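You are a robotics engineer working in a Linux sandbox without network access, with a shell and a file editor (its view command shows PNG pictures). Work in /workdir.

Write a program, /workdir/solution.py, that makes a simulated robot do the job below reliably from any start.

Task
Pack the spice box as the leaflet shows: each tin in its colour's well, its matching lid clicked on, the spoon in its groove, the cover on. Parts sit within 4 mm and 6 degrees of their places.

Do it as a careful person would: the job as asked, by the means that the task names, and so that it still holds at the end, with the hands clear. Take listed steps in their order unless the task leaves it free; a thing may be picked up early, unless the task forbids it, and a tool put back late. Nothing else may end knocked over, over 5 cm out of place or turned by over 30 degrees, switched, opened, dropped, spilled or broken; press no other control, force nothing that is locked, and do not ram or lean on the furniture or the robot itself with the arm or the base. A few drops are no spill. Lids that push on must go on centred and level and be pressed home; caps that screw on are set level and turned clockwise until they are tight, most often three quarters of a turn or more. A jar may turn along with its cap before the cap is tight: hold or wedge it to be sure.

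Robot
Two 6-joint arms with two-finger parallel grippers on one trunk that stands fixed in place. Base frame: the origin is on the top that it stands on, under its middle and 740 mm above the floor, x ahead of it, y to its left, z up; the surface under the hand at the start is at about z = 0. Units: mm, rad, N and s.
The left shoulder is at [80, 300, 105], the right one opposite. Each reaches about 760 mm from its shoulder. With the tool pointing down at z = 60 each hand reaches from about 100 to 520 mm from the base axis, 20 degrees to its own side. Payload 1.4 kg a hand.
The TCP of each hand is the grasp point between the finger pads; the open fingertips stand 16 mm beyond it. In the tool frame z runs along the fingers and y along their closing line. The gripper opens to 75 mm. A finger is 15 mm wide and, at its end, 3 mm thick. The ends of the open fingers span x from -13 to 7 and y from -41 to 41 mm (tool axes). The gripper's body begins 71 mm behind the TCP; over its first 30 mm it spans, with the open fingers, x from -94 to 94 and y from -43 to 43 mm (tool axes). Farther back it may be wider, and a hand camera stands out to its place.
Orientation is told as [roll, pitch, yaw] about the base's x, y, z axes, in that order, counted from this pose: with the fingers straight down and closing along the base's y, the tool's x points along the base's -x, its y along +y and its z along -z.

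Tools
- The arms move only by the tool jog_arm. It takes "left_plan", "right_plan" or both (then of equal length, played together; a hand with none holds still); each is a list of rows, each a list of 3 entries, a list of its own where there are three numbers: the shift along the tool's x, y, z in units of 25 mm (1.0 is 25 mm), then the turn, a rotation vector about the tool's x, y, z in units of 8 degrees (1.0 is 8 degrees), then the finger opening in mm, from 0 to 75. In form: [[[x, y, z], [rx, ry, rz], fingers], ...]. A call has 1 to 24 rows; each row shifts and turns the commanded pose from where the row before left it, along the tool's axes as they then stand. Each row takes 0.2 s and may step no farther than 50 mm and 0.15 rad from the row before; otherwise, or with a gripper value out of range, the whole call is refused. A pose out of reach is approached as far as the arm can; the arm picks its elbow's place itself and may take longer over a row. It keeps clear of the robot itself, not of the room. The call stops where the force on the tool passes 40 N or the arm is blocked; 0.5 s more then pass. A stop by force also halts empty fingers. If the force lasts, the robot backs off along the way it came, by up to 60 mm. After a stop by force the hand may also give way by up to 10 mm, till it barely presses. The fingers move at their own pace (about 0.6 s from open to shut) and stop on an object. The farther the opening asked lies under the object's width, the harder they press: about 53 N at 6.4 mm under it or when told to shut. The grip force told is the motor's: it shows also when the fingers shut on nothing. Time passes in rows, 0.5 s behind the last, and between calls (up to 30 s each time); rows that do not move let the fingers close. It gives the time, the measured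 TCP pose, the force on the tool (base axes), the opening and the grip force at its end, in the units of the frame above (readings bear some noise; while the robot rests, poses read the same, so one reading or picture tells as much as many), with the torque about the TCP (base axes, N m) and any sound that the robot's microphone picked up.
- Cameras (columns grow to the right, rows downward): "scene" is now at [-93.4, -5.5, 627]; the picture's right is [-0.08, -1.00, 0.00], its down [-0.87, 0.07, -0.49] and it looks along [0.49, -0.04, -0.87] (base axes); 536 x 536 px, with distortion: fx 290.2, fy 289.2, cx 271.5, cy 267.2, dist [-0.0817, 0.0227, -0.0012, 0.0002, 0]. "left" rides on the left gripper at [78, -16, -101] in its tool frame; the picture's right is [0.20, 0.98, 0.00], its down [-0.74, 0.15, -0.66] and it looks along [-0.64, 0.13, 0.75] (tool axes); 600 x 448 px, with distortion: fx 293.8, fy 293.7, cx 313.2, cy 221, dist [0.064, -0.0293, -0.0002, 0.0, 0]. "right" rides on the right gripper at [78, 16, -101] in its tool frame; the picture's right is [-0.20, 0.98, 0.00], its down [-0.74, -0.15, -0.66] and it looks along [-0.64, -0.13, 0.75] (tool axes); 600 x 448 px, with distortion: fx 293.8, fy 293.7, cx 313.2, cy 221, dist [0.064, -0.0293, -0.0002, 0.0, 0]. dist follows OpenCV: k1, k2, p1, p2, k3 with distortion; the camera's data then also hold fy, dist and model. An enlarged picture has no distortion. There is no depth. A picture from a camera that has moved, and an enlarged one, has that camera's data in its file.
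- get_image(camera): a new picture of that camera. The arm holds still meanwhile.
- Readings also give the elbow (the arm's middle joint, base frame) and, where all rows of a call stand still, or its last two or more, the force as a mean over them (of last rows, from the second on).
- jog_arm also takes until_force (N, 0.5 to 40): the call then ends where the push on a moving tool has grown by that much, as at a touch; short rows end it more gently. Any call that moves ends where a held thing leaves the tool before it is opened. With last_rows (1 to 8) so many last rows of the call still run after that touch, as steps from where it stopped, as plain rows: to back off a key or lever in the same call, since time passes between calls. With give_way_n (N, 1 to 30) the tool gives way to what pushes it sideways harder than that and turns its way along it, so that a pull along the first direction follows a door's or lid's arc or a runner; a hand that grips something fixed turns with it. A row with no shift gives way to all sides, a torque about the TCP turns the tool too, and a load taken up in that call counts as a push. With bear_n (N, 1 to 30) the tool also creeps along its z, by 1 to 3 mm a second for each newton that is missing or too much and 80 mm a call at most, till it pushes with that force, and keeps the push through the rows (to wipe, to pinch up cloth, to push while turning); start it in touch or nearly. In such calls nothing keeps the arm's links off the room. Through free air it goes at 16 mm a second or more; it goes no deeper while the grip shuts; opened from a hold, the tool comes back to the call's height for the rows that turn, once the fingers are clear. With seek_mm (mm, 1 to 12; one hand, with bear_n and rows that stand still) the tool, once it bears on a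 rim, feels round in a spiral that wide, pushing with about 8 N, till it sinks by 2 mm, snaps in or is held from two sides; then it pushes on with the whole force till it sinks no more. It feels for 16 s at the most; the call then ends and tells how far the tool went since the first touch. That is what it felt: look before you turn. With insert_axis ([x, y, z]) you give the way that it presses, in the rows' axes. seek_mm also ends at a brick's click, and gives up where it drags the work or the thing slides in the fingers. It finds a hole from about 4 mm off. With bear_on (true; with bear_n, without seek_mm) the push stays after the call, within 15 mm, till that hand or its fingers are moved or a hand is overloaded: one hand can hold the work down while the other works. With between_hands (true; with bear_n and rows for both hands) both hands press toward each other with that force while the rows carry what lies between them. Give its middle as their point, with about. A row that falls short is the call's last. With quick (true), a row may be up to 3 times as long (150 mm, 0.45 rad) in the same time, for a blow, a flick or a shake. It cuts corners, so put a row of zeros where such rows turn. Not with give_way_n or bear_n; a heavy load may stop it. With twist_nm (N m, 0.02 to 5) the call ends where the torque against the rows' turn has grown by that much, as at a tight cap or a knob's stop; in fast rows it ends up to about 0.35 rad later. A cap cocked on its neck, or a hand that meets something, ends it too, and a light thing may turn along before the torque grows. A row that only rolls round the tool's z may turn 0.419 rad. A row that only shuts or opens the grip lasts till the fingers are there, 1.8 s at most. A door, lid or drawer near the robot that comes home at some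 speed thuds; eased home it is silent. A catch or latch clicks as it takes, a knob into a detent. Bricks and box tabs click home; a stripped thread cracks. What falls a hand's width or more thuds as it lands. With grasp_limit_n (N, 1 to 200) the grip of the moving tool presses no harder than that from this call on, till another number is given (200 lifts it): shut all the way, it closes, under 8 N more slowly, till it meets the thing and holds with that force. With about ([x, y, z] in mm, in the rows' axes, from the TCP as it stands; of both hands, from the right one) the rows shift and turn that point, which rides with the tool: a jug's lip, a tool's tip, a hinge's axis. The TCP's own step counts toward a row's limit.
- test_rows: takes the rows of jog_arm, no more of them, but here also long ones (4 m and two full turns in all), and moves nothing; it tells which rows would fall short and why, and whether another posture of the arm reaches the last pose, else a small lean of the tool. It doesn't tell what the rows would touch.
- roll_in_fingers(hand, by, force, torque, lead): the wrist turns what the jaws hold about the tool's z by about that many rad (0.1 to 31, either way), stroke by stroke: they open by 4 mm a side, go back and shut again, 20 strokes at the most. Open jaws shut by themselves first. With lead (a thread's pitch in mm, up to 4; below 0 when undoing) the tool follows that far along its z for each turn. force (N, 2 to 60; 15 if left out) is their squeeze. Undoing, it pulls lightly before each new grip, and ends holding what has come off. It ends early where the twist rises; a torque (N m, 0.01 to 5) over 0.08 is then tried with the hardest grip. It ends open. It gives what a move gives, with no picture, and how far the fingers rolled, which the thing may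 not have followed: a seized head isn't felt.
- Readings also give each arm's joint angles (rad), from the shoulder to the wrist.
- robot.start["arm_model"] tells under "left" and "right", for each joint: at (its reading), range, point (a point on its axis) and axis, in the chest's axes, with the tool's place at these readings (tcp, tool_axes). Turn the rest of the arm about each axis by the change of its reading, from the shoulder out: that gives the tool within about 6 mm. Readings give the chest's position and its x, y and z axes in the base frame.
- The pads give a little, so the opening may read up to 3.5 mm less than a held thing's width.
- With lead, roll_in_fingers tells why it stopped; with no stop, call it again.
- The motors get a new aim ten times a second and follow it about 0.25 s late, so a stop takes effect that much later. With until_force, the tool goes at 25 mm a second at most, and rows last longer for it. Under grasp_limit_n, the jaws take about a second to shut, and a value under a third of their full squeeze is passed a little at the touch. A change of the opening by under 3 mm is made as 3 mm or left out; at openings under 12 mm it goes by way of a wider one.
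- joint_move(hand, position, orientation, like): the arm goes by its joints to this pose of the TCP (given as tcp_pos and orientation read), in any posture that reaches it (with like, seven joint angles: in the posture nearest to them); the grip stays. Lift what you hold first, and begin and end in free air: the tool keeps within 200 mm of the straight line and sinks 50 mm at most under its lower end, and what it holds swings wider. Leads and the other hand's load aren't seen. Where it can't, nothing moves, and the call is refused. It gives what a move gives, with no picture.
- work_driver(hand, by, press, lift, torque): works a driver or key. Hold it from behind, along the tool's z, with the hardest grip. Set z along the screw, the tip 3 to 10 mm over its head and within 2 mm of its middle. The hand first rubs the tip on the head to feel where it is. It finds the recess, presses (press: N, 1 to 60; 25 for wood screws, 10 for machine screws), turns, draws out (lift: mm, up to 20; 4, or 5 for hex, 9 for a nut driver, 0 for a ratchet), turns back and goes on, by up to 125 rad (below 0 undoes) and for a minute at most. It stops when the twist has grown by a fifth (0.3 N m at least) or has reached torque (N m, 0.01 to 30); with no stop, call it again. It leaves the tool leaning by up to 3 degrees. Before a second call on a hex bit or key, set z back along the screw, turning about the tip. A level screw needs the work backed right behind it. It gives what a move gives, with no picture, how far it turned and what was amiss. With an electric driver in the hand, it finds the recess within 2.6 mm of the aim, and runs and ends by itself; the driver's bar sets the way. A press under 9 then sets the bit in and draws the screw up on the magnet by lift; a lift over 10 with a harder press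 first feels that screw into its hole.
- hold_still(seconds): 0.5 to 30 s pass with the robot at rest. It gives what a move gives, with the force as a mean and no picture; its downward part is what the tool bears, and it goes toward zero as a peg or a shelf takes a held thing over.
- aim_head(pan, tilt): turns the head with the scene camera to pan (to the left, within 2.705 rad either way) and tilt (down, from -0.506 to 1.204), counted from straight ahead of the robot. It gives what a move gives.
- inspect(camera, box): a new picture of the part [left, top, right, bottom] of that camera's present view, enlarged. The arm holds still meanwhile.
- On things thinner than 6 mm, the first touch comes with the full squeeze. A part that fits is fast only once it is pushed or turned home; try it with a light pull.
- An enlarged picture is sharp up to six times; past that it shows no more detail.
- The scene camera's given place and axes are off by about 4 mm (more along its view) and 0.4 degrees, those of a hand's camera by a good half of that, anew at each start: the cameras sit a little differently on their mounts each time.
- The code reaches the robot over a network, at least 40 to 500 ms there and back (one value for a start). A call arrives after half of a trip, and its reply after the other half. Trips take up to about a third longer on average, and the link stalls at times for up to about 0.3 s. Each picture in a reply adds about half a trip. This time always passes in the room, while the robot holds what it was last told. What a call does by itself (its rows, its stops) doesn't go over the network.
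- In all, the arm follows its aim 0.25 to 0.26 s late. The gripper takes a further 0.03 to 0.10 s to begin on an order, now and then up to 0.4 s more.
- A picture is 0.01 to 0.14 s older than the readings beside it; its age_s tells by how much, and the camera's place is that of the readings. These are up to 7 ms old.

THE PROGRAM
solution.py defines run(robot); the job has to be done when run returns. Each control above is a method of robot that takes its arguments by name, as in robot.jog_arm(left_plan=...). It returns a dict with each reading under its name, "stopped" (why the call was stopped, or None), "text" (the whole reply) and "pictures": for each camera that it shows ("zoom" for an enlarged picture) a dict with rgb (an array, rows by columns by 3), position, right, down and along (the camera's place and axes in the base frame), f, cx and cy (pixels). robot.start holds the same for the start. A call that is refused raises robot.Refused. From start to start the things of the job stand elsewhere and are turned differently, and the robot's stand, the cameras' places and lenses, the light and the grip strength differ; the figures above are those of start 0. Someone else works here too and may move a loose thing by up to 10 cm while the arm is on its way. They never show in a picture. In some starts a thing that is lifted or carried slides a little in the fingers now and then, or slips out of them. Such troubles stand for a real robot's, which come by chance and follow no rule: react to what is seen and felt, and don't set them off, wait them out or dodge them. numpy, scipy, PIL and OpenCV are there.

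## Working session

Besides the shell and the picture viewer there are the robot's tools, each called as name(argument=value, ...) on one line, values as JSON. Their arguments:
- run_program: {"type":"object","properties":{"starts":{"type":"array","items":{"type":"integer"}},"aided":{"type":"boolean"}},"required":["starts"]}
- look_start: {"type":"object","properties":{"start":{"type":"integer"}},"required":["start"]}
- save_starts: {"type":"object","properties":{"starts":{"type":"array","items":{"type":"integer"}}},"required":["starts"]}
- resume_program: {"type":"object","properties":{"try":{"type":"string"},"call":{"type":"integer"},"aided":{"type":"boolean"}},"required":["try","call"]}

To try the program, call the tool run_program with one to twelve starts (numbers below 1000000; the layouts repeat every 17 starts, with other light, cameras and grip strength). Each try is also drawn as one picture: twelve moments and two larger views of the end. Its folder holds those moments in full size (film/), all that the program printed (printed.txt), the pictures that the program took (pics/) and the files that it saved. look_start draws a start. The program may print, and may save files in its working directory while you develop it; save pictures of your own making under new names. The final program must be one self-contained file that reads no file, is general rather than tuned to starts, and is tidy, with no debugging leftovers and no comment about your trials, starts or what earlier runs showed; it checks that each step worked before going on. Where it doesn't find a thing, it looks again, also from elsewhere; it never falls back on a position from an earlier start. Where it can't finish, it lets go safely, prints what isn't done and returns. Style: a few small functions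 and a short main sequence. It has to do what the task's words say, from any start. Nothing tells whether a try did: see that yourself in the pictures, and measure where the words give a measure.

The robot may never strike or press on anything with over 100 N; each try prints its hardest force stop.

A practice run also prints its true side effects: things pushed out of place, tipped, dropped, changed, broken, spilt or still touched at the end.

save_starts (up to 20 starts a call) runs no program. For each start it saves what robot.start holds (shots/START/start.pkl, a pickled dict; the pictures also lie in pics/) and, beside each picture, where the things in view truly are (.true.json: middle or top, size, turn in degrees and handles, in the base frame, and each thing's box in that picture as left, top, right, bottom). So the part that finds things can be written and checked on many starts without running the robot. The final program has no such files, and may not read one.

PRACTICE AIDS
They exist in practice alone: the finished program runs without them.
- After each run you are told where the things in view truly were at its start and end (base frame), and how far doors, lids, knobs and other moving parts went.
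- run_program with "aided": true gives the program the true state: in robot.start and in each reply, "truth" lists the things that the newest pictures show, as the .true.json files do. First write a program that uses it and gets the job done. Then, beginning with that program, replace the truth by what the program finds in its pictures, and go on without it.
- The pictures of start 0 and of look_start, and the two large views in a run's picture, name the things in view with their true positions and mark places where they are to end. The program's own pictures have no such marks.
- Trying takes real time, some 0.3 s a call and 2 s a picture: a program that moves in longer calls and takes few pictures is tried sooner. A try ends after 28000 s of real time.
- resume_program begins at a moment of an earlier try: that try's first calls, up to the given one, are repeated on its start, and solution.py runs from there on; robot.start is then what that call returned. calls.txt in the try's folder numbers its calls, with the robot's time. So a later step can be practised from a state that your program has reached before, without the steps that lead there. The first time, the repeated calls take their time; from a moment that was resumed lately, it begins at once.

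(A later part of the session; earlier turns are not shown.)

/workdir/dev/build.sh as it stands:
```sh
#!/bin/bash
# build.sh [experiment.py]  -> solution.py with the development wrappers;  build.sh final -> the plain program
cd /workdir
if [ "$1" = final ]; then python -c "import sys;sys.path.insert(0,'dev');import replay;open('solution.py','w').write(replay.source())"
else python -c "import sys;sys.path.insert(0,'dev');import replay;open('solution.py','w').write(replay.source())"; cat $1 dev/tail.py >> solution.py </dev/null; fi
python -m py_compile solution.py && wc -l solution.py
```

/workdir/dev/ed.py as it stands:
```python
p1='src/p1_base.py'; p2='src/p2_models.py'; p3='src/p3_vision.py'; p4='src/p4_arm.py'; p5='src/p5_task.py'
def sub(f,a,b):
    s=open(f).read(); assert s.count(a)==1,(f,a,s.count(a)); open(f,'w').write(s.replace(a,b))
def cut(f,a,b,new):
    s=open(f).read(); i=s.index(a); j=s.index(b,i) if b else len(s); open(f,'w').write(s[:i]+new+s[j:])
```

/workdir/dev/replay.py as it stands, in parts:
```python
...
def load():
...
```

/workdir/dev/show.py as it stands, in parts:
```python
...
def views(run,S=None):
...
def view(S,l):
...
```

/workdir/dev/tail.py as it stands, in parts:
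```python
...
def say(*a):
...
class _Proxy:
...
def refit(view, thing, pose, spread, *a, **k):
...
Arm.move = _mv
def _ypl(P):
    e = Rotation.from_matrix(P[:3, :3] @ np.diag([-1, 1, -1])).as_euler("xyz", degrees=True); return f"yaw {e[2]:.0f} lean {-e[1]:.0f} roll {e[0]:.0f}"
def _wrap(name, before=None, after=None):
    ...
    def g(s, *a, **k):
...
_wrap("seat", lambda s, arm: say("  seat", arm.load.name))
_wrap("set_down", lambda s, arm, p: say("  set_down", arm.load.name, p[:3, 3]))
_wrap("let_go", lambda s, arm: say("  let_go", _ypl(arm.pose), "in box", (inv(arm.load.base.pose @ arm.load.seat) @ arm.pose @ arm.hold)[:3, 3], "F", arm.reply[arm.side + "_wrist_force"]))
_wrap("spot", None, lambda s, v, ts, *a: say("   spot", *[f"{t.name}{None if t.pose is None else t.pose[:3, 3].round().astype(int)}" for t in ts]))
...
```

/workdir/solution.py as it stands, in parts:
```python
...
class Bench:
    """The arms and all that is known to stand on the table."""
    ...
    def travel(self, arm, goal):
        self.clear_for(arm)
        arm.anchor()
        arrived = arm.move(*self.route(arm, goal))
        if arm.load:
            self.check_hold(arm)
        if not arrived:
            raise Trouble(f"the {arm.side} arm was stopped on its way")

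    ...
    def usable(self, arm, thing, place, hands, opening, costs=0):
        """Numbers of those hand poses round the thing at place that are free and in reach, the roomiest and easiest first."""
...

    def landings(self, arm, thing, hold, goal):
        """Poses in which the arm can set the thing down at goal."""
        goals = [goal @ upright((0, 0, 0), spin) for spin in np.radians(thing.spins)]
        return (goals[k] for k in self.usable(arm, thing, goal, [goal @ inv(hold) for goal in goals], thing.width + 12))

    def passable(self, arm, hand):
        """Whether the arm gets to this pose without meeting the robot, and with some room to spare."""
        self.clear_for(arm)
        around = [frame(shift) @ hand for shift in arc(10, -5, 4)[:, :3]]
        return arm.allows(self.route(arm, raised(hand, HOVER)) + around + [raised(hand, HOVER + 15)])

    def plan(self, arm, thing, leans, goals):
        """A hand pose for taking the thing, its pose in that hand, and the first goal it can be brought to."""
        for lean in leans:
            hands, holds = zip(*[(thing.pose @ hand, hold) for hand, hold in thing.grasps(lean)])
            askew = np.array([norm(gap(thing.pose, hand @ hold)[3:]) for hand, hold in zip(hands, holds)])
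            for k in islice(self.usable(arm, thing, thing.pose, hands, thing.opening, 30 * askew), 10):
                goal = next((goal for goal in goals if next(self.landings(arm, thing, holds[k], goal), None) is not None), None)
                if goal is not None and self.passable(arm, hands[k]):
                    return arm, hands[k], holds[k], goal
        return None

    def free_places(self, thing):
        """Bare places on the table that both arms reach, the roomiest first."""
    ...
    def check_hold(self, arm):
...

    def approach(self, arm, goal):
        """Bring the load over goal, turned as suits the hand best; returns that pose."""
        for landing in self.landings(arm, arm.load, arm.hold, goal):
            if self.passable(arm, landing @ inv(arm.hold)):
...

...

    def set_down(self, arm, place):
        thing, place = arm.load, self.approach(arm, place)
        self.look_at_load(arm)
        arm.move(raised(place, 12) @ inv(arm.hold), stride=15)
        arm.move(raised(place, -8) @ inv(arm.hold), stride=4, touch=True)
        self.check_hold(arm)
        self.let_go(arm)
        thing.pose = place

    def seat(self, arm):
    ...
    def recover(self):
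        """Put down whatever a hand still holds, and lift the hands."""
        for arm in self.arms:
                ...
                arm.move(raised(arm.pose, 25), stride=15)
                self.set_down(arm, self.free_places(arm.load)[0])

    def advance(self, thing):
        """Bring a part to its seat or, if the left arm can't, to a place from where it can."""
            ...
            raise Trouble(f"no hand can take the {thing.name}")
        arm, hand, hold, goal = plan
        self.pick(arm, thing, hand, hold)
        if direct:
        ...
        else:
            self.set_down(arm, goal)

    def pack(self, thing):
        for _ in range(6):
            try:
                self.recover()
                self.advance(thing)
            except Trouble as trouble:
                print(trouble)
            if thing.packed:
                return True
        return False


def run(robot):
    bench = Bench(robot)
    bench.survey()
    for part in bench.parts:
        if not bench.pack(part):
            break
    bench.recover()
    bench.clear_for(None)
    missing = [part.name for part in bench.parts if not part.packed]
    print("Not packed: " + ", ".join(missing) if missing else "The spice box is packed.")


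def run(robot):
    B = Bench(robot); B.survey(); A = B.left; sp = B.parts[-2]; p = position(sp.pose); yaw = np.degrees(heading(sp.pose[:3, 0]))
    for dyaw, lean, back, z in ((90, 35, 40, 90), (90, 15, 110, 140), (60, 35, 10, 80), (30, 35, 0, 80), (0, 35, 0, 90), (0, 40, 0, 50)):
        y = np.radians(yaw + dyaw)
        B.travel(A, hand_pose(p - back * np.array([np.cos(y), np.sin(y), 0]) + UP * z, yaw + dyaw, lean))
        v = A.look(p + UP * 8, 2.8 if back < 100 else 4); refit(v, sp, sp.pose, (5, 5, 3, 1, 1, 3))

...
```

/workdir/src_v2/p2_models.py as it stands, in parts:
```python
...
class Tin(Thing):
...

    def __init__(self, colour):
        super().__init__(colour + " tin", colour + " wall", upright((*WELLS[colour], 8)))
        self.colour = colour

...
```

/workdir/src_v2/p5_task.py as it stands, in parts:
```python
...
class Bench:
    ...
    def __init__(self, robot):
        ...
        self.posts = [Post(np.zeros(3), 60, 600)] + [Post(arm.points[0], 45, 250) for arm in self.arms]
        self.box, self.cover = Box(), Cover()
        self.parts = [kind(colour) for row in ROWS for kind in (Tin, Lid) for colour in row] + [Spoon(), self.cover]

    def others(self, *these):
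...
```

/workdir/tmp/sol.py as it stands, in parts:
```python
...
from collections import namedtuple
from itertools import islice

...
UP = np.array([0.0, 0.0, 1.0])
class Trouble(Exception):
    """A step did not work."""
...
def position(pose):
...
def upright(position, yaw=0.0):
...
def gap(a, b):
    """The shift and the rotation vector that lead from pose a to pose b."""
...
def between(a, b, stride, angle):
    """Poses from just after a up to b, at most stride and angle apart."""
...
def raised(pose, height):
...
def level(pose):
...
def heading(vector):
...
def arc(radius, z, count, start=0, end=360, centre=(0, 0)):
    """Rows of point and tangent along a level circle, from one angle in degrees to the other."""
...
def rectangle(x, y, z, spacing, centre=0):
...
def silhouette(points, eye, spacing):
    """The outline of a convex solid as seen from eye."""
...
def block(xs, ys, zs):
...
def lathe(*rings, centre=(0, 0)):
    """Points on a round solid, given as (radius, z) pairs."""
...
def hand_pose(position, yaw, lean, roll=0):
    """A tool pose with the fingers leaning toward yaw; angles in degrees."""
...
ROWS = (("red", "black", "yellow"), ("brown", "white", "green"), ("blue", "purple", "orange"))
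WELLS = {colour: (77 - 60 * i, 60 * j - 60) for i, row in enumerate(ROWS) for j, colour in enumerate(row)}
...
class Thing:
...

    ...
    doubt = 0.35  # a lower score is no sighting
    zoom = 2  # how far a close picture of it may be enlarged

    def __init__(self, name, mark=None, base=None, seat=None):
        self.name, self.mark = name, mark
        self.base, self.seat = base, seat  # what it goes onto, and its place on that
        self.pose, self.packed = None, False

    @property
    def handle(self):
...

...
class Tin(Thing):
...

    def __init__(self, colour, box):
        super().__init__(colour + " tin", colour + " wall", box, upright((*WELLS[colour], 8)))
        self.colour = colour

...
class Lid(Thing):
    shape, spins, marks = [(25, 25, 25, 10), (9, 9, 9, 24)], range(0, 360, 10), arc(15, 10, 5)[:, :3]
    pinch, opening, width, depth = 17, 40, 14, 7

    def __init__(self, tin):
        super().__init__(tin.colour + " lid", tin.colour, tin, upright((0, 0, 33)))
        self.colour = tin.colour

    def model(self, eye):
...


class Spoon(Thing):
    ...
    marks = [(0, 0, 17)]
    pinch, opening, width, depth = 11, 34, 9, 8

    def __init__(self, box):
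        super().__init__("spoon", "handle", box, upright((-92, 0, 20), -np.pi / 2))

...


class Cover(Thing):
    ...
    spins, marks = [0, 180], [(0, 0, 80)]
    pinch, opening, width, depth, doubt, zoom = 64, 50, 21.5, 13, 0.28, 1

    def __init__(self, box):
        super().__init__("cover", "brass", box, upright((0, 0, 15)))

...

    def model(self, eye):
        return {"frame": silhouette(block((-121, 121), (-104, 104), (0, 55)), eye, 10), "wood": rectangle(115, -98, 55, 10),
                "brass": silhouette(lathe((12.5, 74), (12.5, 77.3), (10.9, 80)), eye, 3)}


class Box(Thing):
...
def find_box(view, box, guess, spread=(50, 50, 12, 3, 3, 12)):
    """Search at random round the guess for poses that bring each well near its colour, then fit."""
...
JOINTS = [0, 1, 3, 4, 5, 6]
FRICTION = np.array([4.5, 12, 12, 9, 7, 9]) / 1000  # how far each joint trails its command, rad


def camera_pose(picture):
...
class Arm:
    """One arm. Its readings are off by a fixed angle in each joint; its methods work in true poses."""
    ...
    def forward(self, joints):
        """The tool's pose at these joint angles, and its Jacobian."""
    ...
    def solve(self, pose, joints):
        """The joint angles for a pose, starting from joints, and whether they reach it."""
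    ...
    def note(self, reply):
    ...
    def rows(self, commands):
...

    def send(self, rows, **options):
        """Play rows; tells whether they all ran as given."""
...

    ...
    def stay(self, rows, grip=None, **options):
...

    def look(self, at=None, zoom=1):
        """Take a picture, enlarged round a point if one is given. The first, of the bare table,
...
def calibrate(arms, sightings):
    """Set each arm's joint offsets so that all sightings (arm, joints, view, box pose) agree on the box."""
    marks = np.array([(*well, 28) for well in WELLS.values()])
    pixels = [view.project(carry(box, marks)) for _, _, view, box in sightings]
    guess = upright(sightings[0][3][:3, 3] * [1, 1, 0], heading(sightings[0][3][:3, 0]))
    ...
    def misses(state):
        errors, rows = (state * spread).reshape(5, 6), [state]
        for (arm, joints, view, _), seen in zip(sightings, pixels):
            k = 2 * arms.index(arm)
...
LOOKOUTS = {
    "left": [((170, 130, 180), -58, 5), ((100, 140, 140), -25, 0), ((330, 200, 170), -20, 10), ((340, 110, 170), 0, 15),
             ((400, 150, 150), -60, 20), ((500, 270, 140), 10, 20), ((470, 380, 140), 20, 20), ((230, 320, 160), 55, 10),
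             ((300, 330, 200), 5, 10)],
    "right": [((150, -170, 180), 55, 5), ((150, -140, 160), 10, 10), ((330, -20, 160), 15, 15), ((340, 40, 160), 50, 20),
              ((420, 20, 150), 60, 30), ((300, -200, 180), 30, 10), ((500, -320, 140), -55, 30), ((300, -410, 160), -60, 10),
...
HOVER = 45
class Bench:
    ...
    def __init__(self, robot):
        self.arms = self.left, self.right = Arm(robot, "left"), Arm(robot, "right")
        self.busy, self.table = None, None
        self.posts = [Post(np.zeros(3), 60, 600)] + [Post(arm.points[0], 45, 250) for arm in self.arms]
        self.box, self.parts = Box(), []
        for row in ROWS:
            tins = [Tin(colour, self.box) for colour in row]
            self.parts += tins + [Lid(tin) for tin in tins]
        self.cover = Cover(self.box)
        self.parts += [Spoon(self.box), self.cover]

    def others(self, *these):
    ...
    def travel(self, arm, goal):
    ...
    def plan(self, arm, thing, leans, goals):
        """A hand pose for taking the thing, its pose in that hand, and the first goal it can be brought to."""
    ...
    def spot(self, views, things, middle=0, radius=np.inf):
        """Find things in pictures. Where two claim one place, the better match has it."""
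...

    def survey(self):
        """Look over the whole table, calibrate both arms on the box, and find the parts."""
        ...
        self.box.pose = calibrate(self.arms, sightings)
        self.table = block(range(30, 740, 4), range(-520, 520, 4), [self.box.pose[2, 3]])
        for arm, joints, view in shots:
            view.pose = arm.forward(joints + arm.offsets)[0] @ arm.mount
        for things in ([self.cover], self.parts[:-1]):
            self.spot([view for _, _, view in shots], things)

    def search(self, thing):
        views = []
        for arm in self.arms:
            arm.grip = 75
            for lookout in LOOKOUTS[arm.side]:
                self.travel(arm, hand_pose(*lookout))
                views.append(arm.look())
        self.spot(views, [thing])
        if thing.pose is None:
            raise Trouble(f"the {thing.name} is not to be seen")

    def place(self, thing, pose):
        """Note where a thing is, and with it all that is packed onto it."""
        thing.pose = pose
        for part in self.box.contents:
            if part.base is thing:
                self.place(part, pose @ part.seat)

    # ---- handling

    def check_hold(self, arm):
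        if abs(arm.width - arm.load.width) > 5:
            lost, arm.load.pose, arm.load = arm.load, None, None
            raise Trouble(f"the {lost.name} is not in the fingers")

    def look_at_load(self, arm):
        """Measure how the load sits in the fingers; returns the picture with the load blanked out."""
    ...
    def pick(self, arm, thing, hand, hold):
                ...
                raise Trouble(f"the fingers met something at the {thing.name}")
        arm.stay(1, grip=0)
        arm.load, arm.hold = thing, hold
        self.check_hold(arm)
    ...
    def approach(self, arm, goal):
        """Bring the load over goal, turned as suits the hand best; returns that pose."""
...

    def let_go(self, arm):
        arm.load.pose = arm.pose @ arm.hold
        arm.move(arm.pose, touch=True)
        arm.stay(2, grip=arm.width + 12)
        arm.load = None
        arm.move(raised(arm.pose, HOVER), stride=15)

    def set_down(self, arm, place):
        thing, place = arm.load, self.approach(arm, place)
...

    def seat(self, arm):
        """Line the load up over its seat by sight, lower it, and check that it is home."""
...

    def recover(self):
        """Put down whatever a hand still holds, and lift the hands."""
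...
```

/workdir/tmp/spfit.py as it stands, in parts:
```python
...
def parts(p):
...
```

```bash
cd /workdir && python - <<'E'
import sys; sys.path.insert(0,'dev')
from ed import *
# models
sub(p2,'''    zoom = 2  # how far a close picture of it may be enlarged

    def __init__(self, name, mark=None, base=None, seat=None):
        self.name, self.mark = name, mark
        self.base, self.seat = base, seat  # what it goes onto, and its place on that
''','''    zoom = 2  # how far a close picture of it may be enlarged
    weight = 0.3  # N
    pushes = (6,)  # the forces, in N, with which it is pressed home
    play = 5  # how far from its seat it may seem to be

    def __init__(self, name, mark=None, seat=None):
        self.name, self.mark, self.seat = name, mark, seat  # seat is its place in the box
''')
sub(p2,'''    def __init__(self, colour, box):
        super().__init__(colour + " tin", colour + " wall", box, upright((*WELLS[colour], 8)))''','''    def __init__(self, colour):
        super().__init__(colour + " tin", colour + " wall", upright((*WELLS[colour], 8)))''')
sub(p2,'''    pinch, opening, width, depth = 17, 40, 14, 7

    def __init__(self, tin):
        super().__init__(tin.colour + " lid", tin.colour, tin, upright((0, 0, 33)))
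        self.colour = tin.colour
''','''    pinch, opening, width, depth, pushes = 17, 40, 14, 7, (10, 18, 24, 29, 33, 36)

    def __init__(self, colour):
        super().__init__(colour + " lid", colour, upright((*WELLS[colour], 41)))
        self.colour = colour
''')
sub(p2,'''    pinch, opening, width, depth = 11, 34, 9, 8

    def __init__(self, box):
        super().__init__("spoon", "handle", box, upright''','''    pinch, opening, width, depth, pushes, play = 11, 34, 11, 8, (), 2.8

    def __init__(self):
        super().__init__("spoon", "handle", upright''')
sub(p2,'''depth, doubt, zoom = 64, 50, 21.5, 13, 0.28, 1

    def __init__(self, box):
        super().__init__("cover", "brass", box, upright((0, 0, 15)))''','''depth, doubt, zoom, weight = 64, 50, 23, 13, 0.28, 1, 4.2

    def __init__(self):
        super().__init__("cover", "brass", upright((0, 0, 15)))''')
sub(p2,'''        return {"frame": silhouette(block((-121, 121), (-104, 104), (0, 55)), eye, 10), "wood": rectangle(115, -98, 55, 10),
                "brass": silhouette(lathe((12.5, 74), (12.5, 77.3), (10.9, 80)), eye, 3)}''','''        facing = np.degrees(heading(eye))
        knob = np.r_[silhouette(lathe((12.5, 74), (12.5, 77.3), (10.9, 80)), eye, 3), arc(12.9, 55, 24, facing - 110, facing + 110)]
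        return {"frame": silhouette(block((-121, 121), (-104, 104), (0, 55)), eye, 10), "wood": rectangle(115, -98, 55, 10), "brass": knob}''')
# arm
sub(p4,'''FRICTION = np.array([4.5, 12, 12, 9, 7, 9]) / 1000  # how far each joint trails its command, rad
''','''FRICTION = np.array([4.5, 12, 12, 9, 7, 9]) / 1000  # how far each joint trails its command, rad
STIFFNESS = np.array([80, 85, 75, 9, 10, 10]) * 1000  # N mm per rad
''')
cut(p4,'''    def send(self, rows, **options):''','''    def look(self''','''    def send(self, rows):
        """Play rows; tells whether they all ran as given."""
        for first in range(0, len(rows), 24):
            self.note(self.robot.jog_arm(**{self.side + "_plan": rows[first:first + 24]}))
            if self.reply["stopped"] or "out of reach" in self.reply["text"]:
                self.adrift, self.command = True, self.forward(self.joints)[0]
                return False
        return True

    def aim(self, joints, lift=0):
        """The command that makes the soft joints, at these angles, bear the load and lift it with this force."""
        if self.load:
            pose, jacobian = self.forward(joints + self.offsets)
            torques = jacobian.T @ np.r_[UP, np.cross(pose[:3, :3] @ position(self.hold), UP)]
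            joints = joints + (self.load.weight + lift) * torques / STIFFNESS
        return self.forward(joints)[0]

    def follow(self, commands):
        rows, self.command = self.rows(commands), commands[-1]
        return self.send(rows)

    def move(self, *poses, stride=40, touch=False):
        """Go in straight lines through the poses, leading each joint by what it is known to trail."""
        goal = turned = self.joints
        start, way, commands = self.pose, np.zeros(6), []
        for end in poses:
            for pose in between(start, end, stride, 0.13):
                goal = self.solve(pose, goal + self.offsets)[0] - self.offsets
                way = np.clip(way + (goal - turned) / 0.002, -1, 1)
                lead = ((1 - way) * self.trail[0] + (1 + way) * self.trail[1]) / 2
                turned = goal
                commands.append(self.aim(goal + lead))
            start = end
        done = self.follow(commands)
        if done and not touch and not self.adrift:
            self.trail += 0.5 * (np.array([way == -1, way == 1]) * np.clip(goal - self.joints, -0.01, 0.01))
        self.dbg = way, goal - self.joints, lead
        return done

    def press(self, force):
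        """Press the load straight down."""
        command = self.aim(self.joints, -force)
        return self.follow([*between(self.command, command, 8, 0.04), command])

    def fingers(self, opening):
        self.grip = opening
        self.follow([self.command])

    def anchor(self):
        """After a stop the commanded pose is unknown: set it anew, in free air."""
        if self.adrift:
            angles = Rotation.from_matrix(self.command[:3, :3] @ np.diag([-1, 1, -1])).as_euler("xyz")
            with suppress(self.robot.Refused):
                self.note(self.robot.joint_move(hand=self.side, position=list(position(self.command)), orientation=list(angles)))
                self.adrift = False

''')
sub(p1,'from itertools','from contextlib import suppress\nfrom itertools')
# task
sub(p5,'''        self.box, self.parts = Box(), []
        for row in ROWS:
            tins = [Tin(colour, self.box) for colour in row]
            self.parts += tins + [Lid(tin) for tin in tins]
        self.cover = Cover(self.box)
        self.parts += [Spoon(self.box), self.cover]
''','''        self.box, self.cover = Box(), Cover()
        self.parts = [kind(colour) for row in ROWS for kind in (Tin, Lid) for colour in row] + [Spoon(), self.cover]
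''')
cut(p5,'''    def survey(self):''','''        self.table = block''','''    def tour(self):
        """Pictures from all lookouts, each with the arm that took it and its joint angles."""
        shots = []
        for arm in self.arms:
            arm.grip = 75
            for lookout in LOOKOUTS[arm.side]:
                self.travel(arm, hand_pose(*lookout))
                shots.append((arm, arm.look(), arm.joints))
        return shots

    def survey(self):
        """Look over the whole table, calibrate both arms on the box, and find the parts."""
        for arm in self.arms:
            arm.move(raised(arm.pose, 40))
        shots = self.tour()
        best = max((find_box(view, self.box, upright(position(view.pose) * [1, 1, 0])) for _, view, _ in shots), key=lambda one: one.count)
        fits = [find_box(view, self.box, level(best.pose)) for _, view, _ in shots]
        sightings = [(*shot, found.pose) for shot, found in zip(shots, fits) if found.share > 0.8 and found.count > 250]
        if {arm for arm, *_ in sightings} != set(self.arms):
            raise Trouble("the box is not to be seen")
        self.box.pose = calibrate(self.arms, sightings)
''')
sub(p5,'''        for arm, joints, view in shots:
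            view.pose = arm.forward(joints + arm.offsets)[0] @ arm.mount
        for things in ([self.cover], self.parts[:-1]):
            self.spot([view for _, _, view in shots], things)
''','''        for arm, view, joints in shots:
            view.pose = arm.forward(joints + arm.offsets)[0] @ arm.mount
        for things in ([self.cover], self.parts[:-1]):
            self.spot([view for _, view, _ in shots], things)
''')
sub(p4,"(arm, joints, view, box pose)","(arm, view, joints, box pose)")
sub(p4,"for _, _, view, box in sightings]","for _, view, _, box in sightings]")
sub(p4,"for (arm, joints, view, _), seen in","for (arm, view, joints, _), seen in")
cut(p5,'''    def search(self, thing):''','''    # ---- handling''','''    def search(self, thing):
        self.spot([view for _, view, _ in self.tour()], [thing])
        if thing.pose is None:
            raise Trouble(f"the {thing.name} is not to be seen")

    def place_box(self, pose):
        self.box.pose = pose
        for part in self.box.contents:
            part.pose = pose @ part.seat

    def sight_box(self, view):
        """Measure from close by where the box stands."""
        found = refit(view, self.box, level(self.box.pose), (3, 3, 2, 0.3, 0.3, 0.5))
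        if found.share < 0.5:
            self.lost_box = True
            raise Trouble("the box is not where it was")
        self.place_box(found.pose)

    def search_box(self):
        fits = [find_box(view, self.box, level(self.box.pose), (60, 60, 2, 0.3, 0.3, 15)) for _, view, _ in self.tour()]
        self.place_box(max(fits, key=lambda one: one.count * one.share ** 3).pose)
        self.lost_box = False

''')
sub(p5,"self.busy, self.table = None, None","self.busy, self.table, self.lost_box = None, None, False")
sub(p5,"        arm.stay(1, grip=0)\n","        arm.fingers(0)\n")
cut(p5,'''    def let_go(self, arm):''','''    def set_down''','''    def let_go(self, arm):
        arm.load.pose, arm.load = arm.pose @ arm.hold, None
        arm.move(arm.pose, touch=True)
        arm.fingers(arm.width + 12)
        arm.move(raised(arm.pose, HOVER), stride=15)

''')
cut(p5,'''    def seat(self, arm):''','''    def recover(self):''','''    def line_up(self, arm, seat):
        """Steer the load by sight to just over its seat in the box."""
        for height in (15, 6, 5, 5):
            self.sight_box(self.look_at_load(arm))
            goal = raised(self.box.pose @ seat, arm.load.depth + height)
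            miss = gap(arm.pose @ arm.hold, goal)
            if norm(miss[:2]) < 1.5 and abs(miss[2]) < 4:
                break
            arm.move(goal @ inv(arm.hold), stride=15)

    def press_home(self, arm, seat):
        """Lower the load into its seat and tell whether it is home. A lid is pressed until it clicks."""
        def sunk():
            return gap(seat, arm.pose @ arm.hold)[2] < 4.5

        arm.heard = ""
        arm.move(raised(seat, -3) @ inv(arm.hold), stride=4, touch=True)
        for force in arm.load.pushes:
            if "snap" in arm.heard or force > 20 and not sunk() or not arm.press(force):
                break
        arm.move(arm.pose, touch=True)
        return "snap" in arm.heard if isinstance(arm.load, Lid) else sunk()

    def seat(self, arm):
        """Put the load into the box, in up to three attempts."""
        thing = arm.load
        seat = inv(self.box.pose) @ self.approach(arm, self.box.pose @ thing.seat)
        for _ in range(3):
            self.line_up(arm, seat)
            if self.press_home(arm, self.box.pose @ seat):
                self.let_go(arm)
                return self.confirm(arm, thing, seat)
            arm.move(raised(self.box.pose @ seat, thing.depth + 15) @ inv(arm.hold), stride=10)
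            arm.anchor()
        raise Trouble(f"the {thing.name} does not go home")

    def confirm(self, arm, thing, seat):
        """Check by sight that the part lies in its seat. A lid's click is proof enough."""
        thing.packed = True
        if not isinstance(thing, Lid):
            found = refit(arm.look(position(thing.pose), thing.zoom), thing, self.box.pose @ seat, (2, 2, 2, 2, 2, 2))
            miss = gap(self.box.pose @ seat, found.pose)
            if found.share < 0.4 or norm(miss[:2]) > thing.play or miss[2] > 6 or norm(miss[3:]) > 0.09:
                thing.pose, thing.packed = found.pose, False
                raise Trouble(f"the {thing.name} does not lie in its seat")
        self.box.contents.append(thing)

''')
sub(p5,'''        if thing.pose is None:
            self.search(thing)
        direct = self.plan(self.left, thing, thing.leans, [thing.base.pose @ thing.seat])''','''        if self.lost_box:
            self.search_box()
        if thing.pose is None:
            self.search(thing)
        direct = self.plan(self.left, thing, thing.leans, [self.box.pose @ thing.seat])''')
sub('dev/tail.py',"(inv(arm.load.base.pose @ arm.load.seat)","(inv(s.box.pose @ arm.load.seat)")
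sub('dev/tail.py',"def _ypl(P):",'''_press = Arm.press
def _pr(s, force):
    a = s.pose @ s.hold; r = _press(s, force); g = gap(a, s.pose @ s.hold)
    say("      press", force, "d", g[:3], np.degrees(g[3:]), "F", s.reply[s.side + "_wrist_force"], "w", s.width, s.heard); return r
Arm.press = _pr
def _ypl(P):''')
sub('dev/tail.py','''_wrap("set_down"''','''_wrap("press_home", lambda s, arm, seat: say("  press_home from", gap(seat, arm.pose @ arm.hold) * [1, 1, 1, 57, 57, 57]))
_wrap("set_down"''')
E
grep -n "stay\|\.base" src/* dev/tail.py dev/dry.py
cat > tmp/sv2.py <<'E'
import sys; sys.path.insert(0,'/workdir/dev')
from show import *
S=load(); box=S.Box()
for run in sys.argv[1:]:
    L=views(run,S)[1]; V=[view(S,l) for l in L[:19]]; t=time.time()
    F=[S.find_box(v,box,S.upright(v.pose[:3,3]*[1,1,0])) for v in V]; b=max(F,key=lambda f:f.count)
    G=[S.find_box(v,box,S.level(b.pose)) for v in V]
    print(run,b.pose[:3,3].round(),L[0]['box'][:3,3].round(),[(i,f.count) for i,f in enumerate(F) if f.share>.8 and f.count>250],'max wrong',max([f.count for f in F if np.linalg.norm(f.pose[:3,3]-b.pose[:3,3])>45]),[i for i,f in enumerate(G) if f.share>.8 and f.count>250],round(time.time()-t))
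E
python tmp/sv2.py 017_start17 017_start20 017_start31 016_start28
```

```text
017_start17 [379.  98.  -1.] [381.  98.  -3.] [(3, 530), (4, 531), (5, 484), (13, 463), (14, 589), (15, 526)] max wrong 172 [1, 3, 4, 5, 9, 12, 13, 14, 15, 16] 21
017_start20 [385. 111.  -1.] [388. 110.  -2.] [(3, 548), (4, 529), (5, 546), (13, 493), (14, 567), (15, 463)] max wrong 161 [1, 3, 4, 5, 9, 11, 12, 13, 14, 15, 16] 20
017_start31 [392.  92.  -4.] [395.  92.  -5.] [(3, 547), (4, 541), (5, 540), (13, 506), (14, 581), (15, 509)] max wrong 146 [1, 3, 4, 5, 9, 13, 14, 15, 16] 22
016_start28 [377.  96.  -2.] [380.  97.  -4.] [(3, 534), (4, 504), (5, 512), (13, 477), (14, 573), (15, 471)] max wrong 180 [1, 3, 4, 5, 9, 13, 14, 15, 16] 22
```

```bash
cd /workdir && python - <<'E'
import sys; sys.path.insert(0,'dev')
from ed import *
sub(p5,'''        """A hand pose for taking the thing, its pose in that hand, and the first goal it can be brought to."""''','''        """A hand pose for taking the thing so that it can be brought to one of the goals, and its pose in that hand."""''')
sub(p5,'''                goal = next((goal for goal in goals if next(self.landings(arm, thing, holds[k], goal), None) is not None), None)
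                if goal is not None and self.passable(arm, hands[k]):
                    return arm, hands[k], holds[k], goal
''','''                if next(self.landings(arm, thing, holds[k], goals), None) is not None and self.passable(arm, hands[k]):
                    return arm, hands[k], holds[k]
''')
cut(p5,'''    def landings(self''','''    def passable''','''    def landings(self, arm, thing, hold, goals):
        """Poses in which the arm can set the thing down, goal by goal."""
        for goal in goals:
            poses = [goal @ upright((0, 0, 0), spin) for spin in np.radians(thing.spins)]
            yield from (poses[k] for k in self.usable(arm, thing, goal, [pose @ inv(hold) for pose in poses], thing.width + 12))

''')
sub(p5,'''    def approach(self, arm, goal):
        """Bring the load over goal, turned as suits the hand best; returns that pose."""
        for landing in self.landings(arm, arm.load, arm.hold, goal):''','''    def approach(self, arm, goals):
        """Bring the load over the first goal in reach, turned as suits the hand best; returns that pose."""
        for landing in self.landings(arm, arm.load, arm.hold, goals):''')
sub(p5,'''    def set_down(self, arm, place):
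        thing, place = arm.load, self.approach(arm, place)
''','''    def set_down(self, arm):
        """Put the load on a free place or, failing that, back where it was."""
        place = self.approach(arm, self.free_places(arm.load) + [arm.load.pose])
''')
sub(p5,'''        arm.move(raised(place, -8) @ inv(arm.hold), stride=4, touch=True)
        self.check_hold(arm)
        self.let_go(arm)
        thing.pose = place
''','''        arm.move(raised(place, -8) @ inv(arm.hold), stride=4, touch=True)
        self.let_go(arm)
''')
sub(p5,'''        arm.load.pose, arm.load = arm.pose @ arm.hold, None
''','''        self.check_hold(arm)
        arm.load.pose, arm.load = level(arm.pose @ arm.hold), None
''')
sub(p5,"self.approach(arm, self.box.pose @ thing.seat)","self.approach(arm, [self.box.pose @ thing.seat])")
sub(p5,'''        """Put down whatever a hand still holds, and lift the hands."""''','''        """Put down whatever a hand still holds."""''')
sub(p5,"self.set_down(arm, self.free_places(arm.load)[0])","self.set_down(arm)")
sub(p5,'''        arm, hand, hold, goal = plan
''','''        arm, hand, hold = plan
''')
sub(p5,"self.set_down(arm, goal)","self.set_down(arm)")
cut(p5,'''    def pack(self, thing):''',None,'''    def pack(self, thing):
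        for _ in range(8):
            try:
                self.recover()
                self.advance(thing)
            except Trouble as trouble:
                print(f"Trying again: {trouble}.")
            if thing.packed:
                return
        raise Trouble(f"the {thing.name} could not be packed")

    def withdraw(self):
        """Leave the hands empty and clear of the table."""
        for step in (self.recover, self.recover, partial(self.clear_for, None)):
            with suppress(Trouble):
                step()


def run(robot):
    bench = Bench(robot)
    try:
        bench.survey()
        for part in bench.parts:
            bench.pack(part)
    except (Trouble, robot.Refused) as trouble:
        print(f"Giving up: {trouble}.")
    bench.withdraw()
    missing = [part.name for part in bench.parts if not part.packed]
    print("Not packed: " + ", ".join(missing) if missing else "The spice box is packed.")
''')
sub(p1,'from itertools','from functools import partial\nfrom itertools')
sub('dev/tail.py','''lambda s, arm, p: say("  set_down", arm.load.name, p[:3, 3]))''','''lambda s, arm: say("  set_down", arm.load.name))''')
E
dev/build.sh; python -m pyflakes solution.py 2>/dev/null | head
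```

```text
1125 solution.py
```

run_program(starts=[100,101,102,103,104,105])

```text
start 100: the program ran to its end; ended at 1103 s after 895 calls; force stops 0; side effects: none; picture: runs/020_start100/film.png
truly, at the start (base frame, mm): spice box middle [393.0, 93.0, 14.0], turned -95.0 degrees; yellow turmeric tin middle [367.0, 268.0, 20.0], turned -86.0 degrees; black pepper tin middle [347.0, -381.0, 20.0], turned -55.0 degrees; red chilli tin middle [427.0, 390.0, 20.0], turned -115.0 degrees; green fennel tin middle [262.0, 279.0, 20.0], turned -102.0 degrees; white salt tin middle [442.0, -379.0, 20.0], turned -90.0 degrees; brown cumin tin middle [347.0, 377.0, 20.0], turned -77.0 degrees; orange sambar tin middle [226.0, -369.0, 20.0], turned -115.0 degrees; purple mustard tin middle [447.0, 259.0, 20.0], turned -86.0 degrees; blue dal tin middle [157.0, 239.0, 20.0], turned -83.0 degrees; spice spoon middle [609.0, 182.0, 10.0], turned -61.0 degrees; spice box cover middle [395.0, -219.0, 40.0], turned -88.0 degrees; yellow tin lid middle [195.0, 166.0, 12.0], turned 5.0 degrees; black tin lid middle [494.0, -63.0, 12.0], turned -6.0 degrees; red tin lid middle [525.0, 277.0, 12.0], turned 0.0 degrees; white tin lid middle [519.0, 355.0, 12.0], turned -4.0 degrees
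truly, at the end (base frame, mm): spice box middle [379.0, 102.0, 14.0], turned -95.0 degrees; yellow turmeric tin middle [461.0, 155.0, 28.0], turned -136.0 degrees; black pepper tin middle [455.0, 96.0, 28.0], turned 16.0 degrees; red chilli tin middle [450.0, 36.0, 28.0], turned -163.0 degrees; green fennel tin middle [402.0, 160.0, 28.0], turned -113.0 degrees; white salt tin middle [395.0, 101.0, 28.0], turned -80.0 degrees; brown cumin tin middle [390.0, 41.0, 28.0], turned -130.0 degrees; orange sambar tin middle [341.0, 165.0, 28.0], turned 65.0 degrees; purple mustard tin middle [336.0, 105.0, 28.0], turned -127.0 degrees; blue dal tin middle [331.0, 45.0, 28.0], turned -102.0 degrees; spice spoon middle [287.0, 114.0, 30.0], turned -100.0 degrees; spice box cover middle [395.0, -219.0, 40.0], turned -88.0 degrees; yellow tin lid middle [461.0, 155.0, 53.0], turned 19.0 degrees; black tin lid middle [455.0, 96.0, 53.0], turned 6.0 degrees; red tin lid middle [450.0, 36.0, 53.0], turned -25.0 degrees; green tin lid middle [402.0, 160.0, 53.0], turned 101.0 degrees
Trying again: the white tin is not where it was.
Trying again: the spoon does not lie in its seat.
Trying again: the spoon is not where it was.
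Trying again: the spoon is not to be seen.
Trying again: the spoon is not to be seen.
Trying again: the spoon is not to be seen.
Trying again: the spoon is not to be seen.
Trying again: the spoon is not to be seen.
Trying again: the spoon is not to be seen.
Giving up: the spoon could not be packed.
Not packed: spoon, cover

start 101: the program ran to its end; ended at 1179 s after 963 calls; force stops 2, the hardest at 43 N; side effects: none; picture: runs/020_start101/film.png
truly, at the start (base frame, mm): spice box middle [404.0, 126.0, 14.0], turned -89.0 degrees; yellow turmeric tin middle [370.0, 286.0, 20.0], turned -86.0 degrees; black pepper tin middle [354.0, -402.0, 20.0], turned -90.0 degrees; red chilli tin middle [439.0, 357.0, 20.0], turned -91.0 degrees; green fennel tin middle [275.0, 287.0, 20.0], turned -102.0 degrees; white salt tin middle [433.0, -397.0, 20.0], turned -85.0 degrees; brown cumin tin middle [352.0, 396.0, 20.0], turned -83.0 degrees; orange sambar tin middle [285.0, -402.0, 20.0], turned -71.0 degrees; purple mustard tin middle [444.0, 290.0, 20.0], turned -92.0 degrees; blue dal tin middle [278.0, 385.0, 20.0], turned -90.0 degrees; spice box cover middle [390.0, -250.0, 40.0], turned -88.0 degrees; yellow tin lid middle [222.0, 173.0, 12.0], turned 31.0 degrees; black tin lid middle [450.0, -57.0, 12.0], turned 14.0 degrees; red tin lid middle [511.0, 281.0, 12.0], turned -6.0 degrees; green tin lid middle [128.0, -105.0, 12.0], turned -16.0 degrees; white tin lid middle [520.0, 350.0, 12.0], turned 2.0 degrees
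truly, at the end (base frame, mm): spice box middle [384.0, 134.0, 14.0], turned -90.0 degrees; yellow turmeric tin middle [461.0, 194.0, 28.0], turned -128.0 degrees; black pepper tin middle [461.0, 133.0, 28.0], turned -96.0 degrees; red chilli tin middle [462.0, 74.0, 28.0], turned -118.0 degrees; green fennel tin middle [401.0, 194.0, 28.0], turned -117.0 degrees; white salt tin middle [402.0, 134.0, 28.0], turned -61.0 degrees; brown cumin tin middle [401.0, 74.0, 28.0], turned -126.0 degrees; orange sambar tin middle [341.0, 195.0, 28.0], turned -51.0 degrees; purple mustard tin middle [342.0, 135.0, 28.0], turned -117.0 degrees; spice box cover middle [379.0, -251.0, 40.0], turned -87.0 degrees; yellow tin lid middle [461.0, 194.0, 53.0], turned 52.0 degrees; black tin lid middle [461.0, 133.0, 53.0], turned 29.0 degrees; red tin lid middle [462.0, 74.0, 53.0], turned -39.0 degrees; green tin lid middle [401.0, 194.0, 53.0], turned 51.0 degrees; white tin lid middle [402.0, 134.0, 53.0], turned -36.0 degrees; orange tin lid middle [341.0, 195.0, 53.0], turned -38.0 degrees
Trying again: the white lid is not where it was.
Trying again: the purple lid is not where it was.
Trying again: the fingers met something at the orange lid.
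Trying again: the fingers met something at the orange lid.
Trying again: the spoon is not where it was.
Trying again: the spoon does not lie in its seat.
Trying again: the spoon is not where it was.
Trying again: the spoon is not to be seen.
Trying again: the spoon is not to be seen.
Trying again: the spoon is not to be seen.
Trying again: the spoon is not to be seen.
Trying again: the spoon is not to be seen.
Giving up: the spoon could not be packed.
Not packed: spoon, cover

start 102: the program ran to its end; ended at 1379 s after 1125 calls; force stops 0; side effects: none; picture: runs/020_start102/film.png
truly, at the start (base frame, mm): spice box middle [394.0, 114.0, 14.0], turned -94.0 degrees; yellow turmeric tin middle [367.0, 268.0, 20.0], turned -83.0 degrees; black pepper tin middle [226.0, -306.0, 20.0], turned -65.0 degrees; red chilli tin middle [433.0, 364.0, 20.0], turned -85.0 degrees; green fennel tin middle [216.0, 248.0, 20.0], turned -75.0 degrees; white salt tin middle [433.0, -402.0, 20.0], turned -90.0 degrees; brown cumin tin middle [352.0, 364.0, 20.0], turned -77.0 degrees; orange sambar tin middle [169.0, -396.0, 20.0], turned -110.0 degrees; purple mustard tin middle [445.0, 290.0, 20.0], turned -82.0 degrees; blue dal tin middle [272.0, 338.0, 20.0], turned -82.0 degrees; spice spoon middle [607.0, 169.0, 10.0], turned -79.0 degrees; spice box cover middle [410.0, -254.0, 40.0], turned -91.0 degrees; yellow tin lid middle [174.0, 175.0, 12.0], turned -13.0 degrees; black tin lid middle [489.0, -47.0, 12.0], turned 21.0 degrees; red tin lid middle [522.0, 283.0, 12.0], turned 9.0 degrees; green tin lid middle [135.0, -82.0, 12.0], turned -20.0 degrees
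truly, at the end (base frame, mm): spice box middle [254.0, 144.0, 14.0], turned -64.0 degrees; yellow turmeric tin middle [297.0, 231.0, 28.0], turned -52.0 degrees; black pepper tin middle [323.0, 179.0, 28.0], turned -26.0 degrees; red chilli tin middle [351.0, 124.0, 28.0], turned -111.0 degrees; white salt tin middle [269.0, 148.0, 37.0], turned -62.0 degrees; brown cumin tin middle [297.0, 98.0, 28.0], turned -87.0 degrees; orange sambar tin middle [193.0, 181.0, 41.0], turned 171.0 degrees; purple mustard tin middle [215.0, 125.0, 28.0], turned -78.0 degrees; blue dal tin middle [243.0, 75.0, 38.0], turned -109.0 degrees; spice spoon middle [79.0, 23.0, 10.0], turned -34.0 degrees; spice box cover middle [404.0, -257.0, 40.0], turned -91.0 degrees; yellow tin lid middle [297.0, 231.0, 53.0], turned 30.0 degrees; black tin lid middle [323.0, 179.0, 53.0], turned 98.0 degrees; red tin lid middle [351.0, 124.0, 53.0], turned -1.0 degrees; green tin lid middle [244.0, 206.0, 53.0], turned 71.0 degrees; white tin lid middle [268.0, 141.0, 62.0], turned -11.0 degrees
Trying again: the black tin is not where it was.
Trying again: the fingers met something at the black tin.
Trying again: the yellow tin is not in the fingers.
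Trying again: the black lid is not in the fingers.
Trying again: the orange lid is not where it was.
Trying again: the orange lid is not where it was.
Trying again: the spoon is not where it was.
Trying again: the spoon does not lie in its seat.
Trying again: the spoon is not where it was.
Trying again: no hand can take the spoon.
Trying again: no hand can take the spoon.
Trying again: no hand can take the spoon.
Trying again: no hand can take the spoon.
Trying again: the spoon is not to be seen.
Giving up: the spoon could not be packed.
Not packed: spoon, cover

start 103: the program ran to its end; ended at 976 s after 793 calls; force stops 0; side effects: none; picture: runs/020_start103/film.png
truly, at the start (base frame, mm): spice box middle [407.0, 112.0, 14.0], turned -88.0 degrees; yellow turmeric tin middle [359.0, 263.0, 20.0], turned -91.0 degrees; black pepper tin middle [366.0, -396.0, 20.0], turned -81.0 degrees; red chilli tin middle [448.0, 345.0, 20.0], turned -87.0 degrees; green fennel tin middle [249.0, 267.0, 20.0], turned -55.0 degrees; white salt tin middle [432.0, -397.0, 20.0], turned -88.0 degrees; brown cumin tin middle [374.0, 393.0, 20.0], turned -104.0 degrees; orange sambar tin middle [194.0, -335.0, 20.0], turned -89.0 degrees; purple mustard tin middle [429.0, 269.0, 20.0], turned -102.0 degrees; blue dal tin middle [283.0, 361.0, 20.0], turned -111.0 degrees; spice spoon middle [584.0, 180.0, 10.0], turned -77.0 degrees; spice box cover middle [389.0, -249.0, 40.0], turned -89.0 degrees; yellow tin lid middle [192.0, 167.0, 12.0], turned -22.0 degrees; black tin lid middle [486.0, -47.0, 12.0], turned 14.0 degrees; red tin lid middle [498.0, 264.0, 12.0], turned 0.0 degrees; green tin lid middle [103.0, -110.0, 12.0], turned 1.0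 degrees
truly, at the end (base frame, mm): spice box middle [407.0, 112.0, 14.0], turned -88.0 degrees; yellow turmeric tin middle [481.0, 175.0, 28.0], turned -132.0 degrees; black pepper tin middle [484.0, 115.0, 28.0], turned -48.0 degrees; red chilli tin middle [485.0, 54.0, 28.0], turned -121.0 degrees; white salt tin middle [424.0, 112.0, 28.0], turned 13.0 degrees; brown cumin tin middle [426.0, 52.0, 28.0], turned -159.0 degrees; purple mustard tin middle [364.0, 110.0, 28.0], turned -131.0 degrees; blue dal tin middle [366.0, 51.0, 28.0], turned -161.0 degrees; spice spoon middle [315.0, 110.0, 30.0], turned -88.0 degrees; spice box cover middle [408.0, 111.0, 56.0], turned -88.0 degrees; yellow tin lid middle [481.0, 175.0, 53.0], turned 0.0 degrees; black tin lid middle [484.0, 115.0, 53.0], turned 26.0 degrees; red tin lid middle [485.0, 54.0, 53.0], turned -18.0 degrees; green tin lid middle [422.0, 172.0, 53.0], turned 89.0 degrees; white tin lid middle [424.0, 112.0, 53.0], turned -19.0 degrees; brown tin lid middle [426.0, 52.0, 53.0], turned 110.0 degrees
Trying again: the purple lid is not in the fingers.
Trying again: the spoon is not where it was.
Trying again: the cover is not in the fingers.
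The spice box is packed.

start 104: the program ran to its end; ended at 1366 s after 1083 calls; force stops 1, the hardest at 40 N; side effects: none; picture: runs/020_start104/film.png
truly, at the start (base frame, mm): spice box middle [398.0, 111.0, 14.0], turned -98.0 degrees; yellow turmeric tin middle [360.0, 285.0, 20.0], turned -77.0 degrees; black pepper tin middle [368.0, -381.0, 20.0], turned -101.0 degrees; red chilli tin middle [432.0, 368.0, 20.0], turned -98.0 degrees; green fennel tin middle [236.0, 277.0, 20.0], turned -86.0 degrees; white salt tin middle [441.0, -389.0, 20.0], turned -84.0 degrees; brown cumin tin middle [353.0, 367.0, 20.0], turned -100.0 degrees; orange sambar tin middle [185.0, -344.0, 20.0], turned -62.0 degrees; purple mustard tin middle [430.0, 274.0, 20.0], turned -96.0 degrees; blue dal tin middle [273.0, 395.0, 20.0], turned -111.0 degrees; spice spoon middle [587.0, 166.0, 10.0], turned -86.0 degrees; spice box cover middle [400.0, -232.0, 40.0], turned -89.0 degrees; yellow tin lid middle [211.0, 206.0, 12.0], turned -14.0 degrees; black tin lid middle [434.0, -85.0, 12.0], turned -1.0 degrees; red tin lid middle [496.0, 281.0, 12.0], turned 2.0 degrees; green tin lid middle [201.0, -140.0, 12.0], turned -2.0 degrees
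truly, at the end (base frame, mm): spice box middle [398.0, 111.0, 14.0], turned -98.0 degrees; yellow turmeric tin middle [482.0, 159.0, 28.0], turned -92.0 degrees; black pepper tin middle [473.0, 100.0, 28.0], turned -113.0 degrees; red chilli tin middle [466.0, 42.0, 28.0], turned -127.0 degrees; green fennel tin middle [422.0, 168.0, 28.0], turned -111.0 degrees; white salt tin middle [415.0, 108.0, 28.0], turned -9.0 degrees; brown cumin tin middle [406.0, 49.0, 28.0], turned -144.0 degrees; orange sambar tin middle [364.0, 176.0, 28.0], turned 82.0 degrees; purple mustard tin middle [355.0, 117.0, 28.0], turned -141.0 degrees; blue dal tin middle [348.0, 58.0, 28.0], turned -174.0 degrees; spice spoon middle [616.0, 309.0, 9.0], turned -44.0 degrees; spice box cover middle [399.0, -232.0, 40.0], turned -89.0 degrees; yellow tin lid middle [482.0, 159.0, 53.0], turned -11.0 degrees; black tin lid middle [473.0, 100.0, 53.0], turned 21.0 degrees; red tin lid middle [466.0, 42.0, 53.0], turned -23.0 degrees; green tin lid middle [422.0, 168.0, 53.0], turned 60.0 degrees
Trying again: the fingers met something at the orange tin.
Trying again: the orange tin is not in the fingers.
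Trying again: the purple lid is not where it was.
Trying again: the left arm was stopped on its way.
Trying again: the spoon is not where it was.
Trying again: the spoon is not in the fingers.
Trying again: the spoon is not where it was.
Trying again: the spoon is not where it was.
Trying again: the spoon is not where it was.
Trying again: the spoon is not where it was.
Trying again: the spoon is not where it was.
Trying again: the spoon is not where it was.
Giving up: the spoon could not be packed.
Not packed: spoon, cover

start 105: the program ran to its end; ended at 1483 s after 953 calls; force stops 0; side effects: none; picture: runs/020_start105/film.png
truly, at the start (base frame, mm): spice box middle [396.0, 108.0, 14.0], turned -89.0 degrees; yellow turmeric tin middle [347.0, 273.0, 20.0], turned -90.0 degrees; black pepper tin middle [340.0, -391.0, 20.0], turned -85.0 degrees; red chilli tin middle [442.0, 385.0, 20.0], turned -114.0 degrees; green fennel tin middle [228.0, 280.0, 20.0], turned -110.0 degrees; white salt tin middle [407.0, -388.0, 20.0], turned -93.0 degrees; brown cumin tin middle [359.0, 370.0, 20.0], turned -103.0 degrees; orange sambar tin middle [218.0, -366.0, 20.0], turned -99.0 degrees; purple mustard tin middle [442.0, 290.0, 20.0], turned -76.0 degrees; blue dal tin middle [241.0, 380.0, 20.0], turned -99.0 degrees; spice spoon middle [560.0, 170.0, 10.0], turned -76.0 degrees; spice box cover middle [399.0, -238.0, 40.0], turned -88.0 degrees; yellow tin lid middle [184.0, 207.0, 12.0], turned 12.0 degrees; black tin lid middle [491.0, -72.0, 12.0], turned 22.0 degrees; red tin lid middle [512.0, 273.0, 12.0], turned 0.0 degrees; green tin lid middle [102.0, -107.0, 12.0], turned 34.0 degrees
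truly, at the end (base frame, mm): spice box middle [375.0, 120.0, 14.0], turned -90.0 degrees; yellow turmeric tin middle [453.0, 180.0, 28.0], turned -129.0 degrees; black pepper tin middle [452.0, 120.0, 28.0], turned -101.0 degrees; red chilli tin middle [452.0, 59.0, 28.0], turned -142.0 degrees; white salt tin middle [393.0, 119.0, 28.0], turned 75.0 degrees; brown cumin tin middle [393.0, 60.0, 28.0], turned -142.0 degrees; purple mustard tin middle [333.0, 119.0, 28.0], turned -128.0 degrees; blue dal tin middle [332.0, 59.0, 28.0], turned -161.0 degrees; spice spoon middle [285.0, 117.0, 30.0], turned -89.0 degrees; spice box cover middle [399.0, -238.0, 40.0], turned -88.0 degrees; yellow tin lid middle [453.0, 180.0, 53.0], turned 14.0 degrees; black tin lid middle [452.0, 120.0, 53.0], turned 25.0 degrees; red tin lid middle [452.0, 59.0, 53.0], turned -21.0 degrees; white tin lid middle [393.0, 119.0, 53.0], turned -41.0 degrees; brown tin lid middle [393.0, 60.0, 53.0], turned 90.0 degrees; orange tin lid middle [332.0, 179.0, 53.0], turned -48.0 degrees
Trying again: the black tin is not in the fingers.
Trying again: the brown tin is not in the fingers.
Trying again: the purple tin is not where it was.
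Trying again: the spoon does not lie in its seat.
Trying again: the spoon is not where it was.
Trying again: the spoon is not to be seen.
Trying again: the spoon is not to be seen.
Trying again: the spoon is not to be seen.
Trying again: the spoon is not to be seen.
Trying again: the spoon is not to be seen.
Trying again: the spoon is not to be seen.
Giving up: the spoon could not be packed.
Not packed: spoon, cover
```

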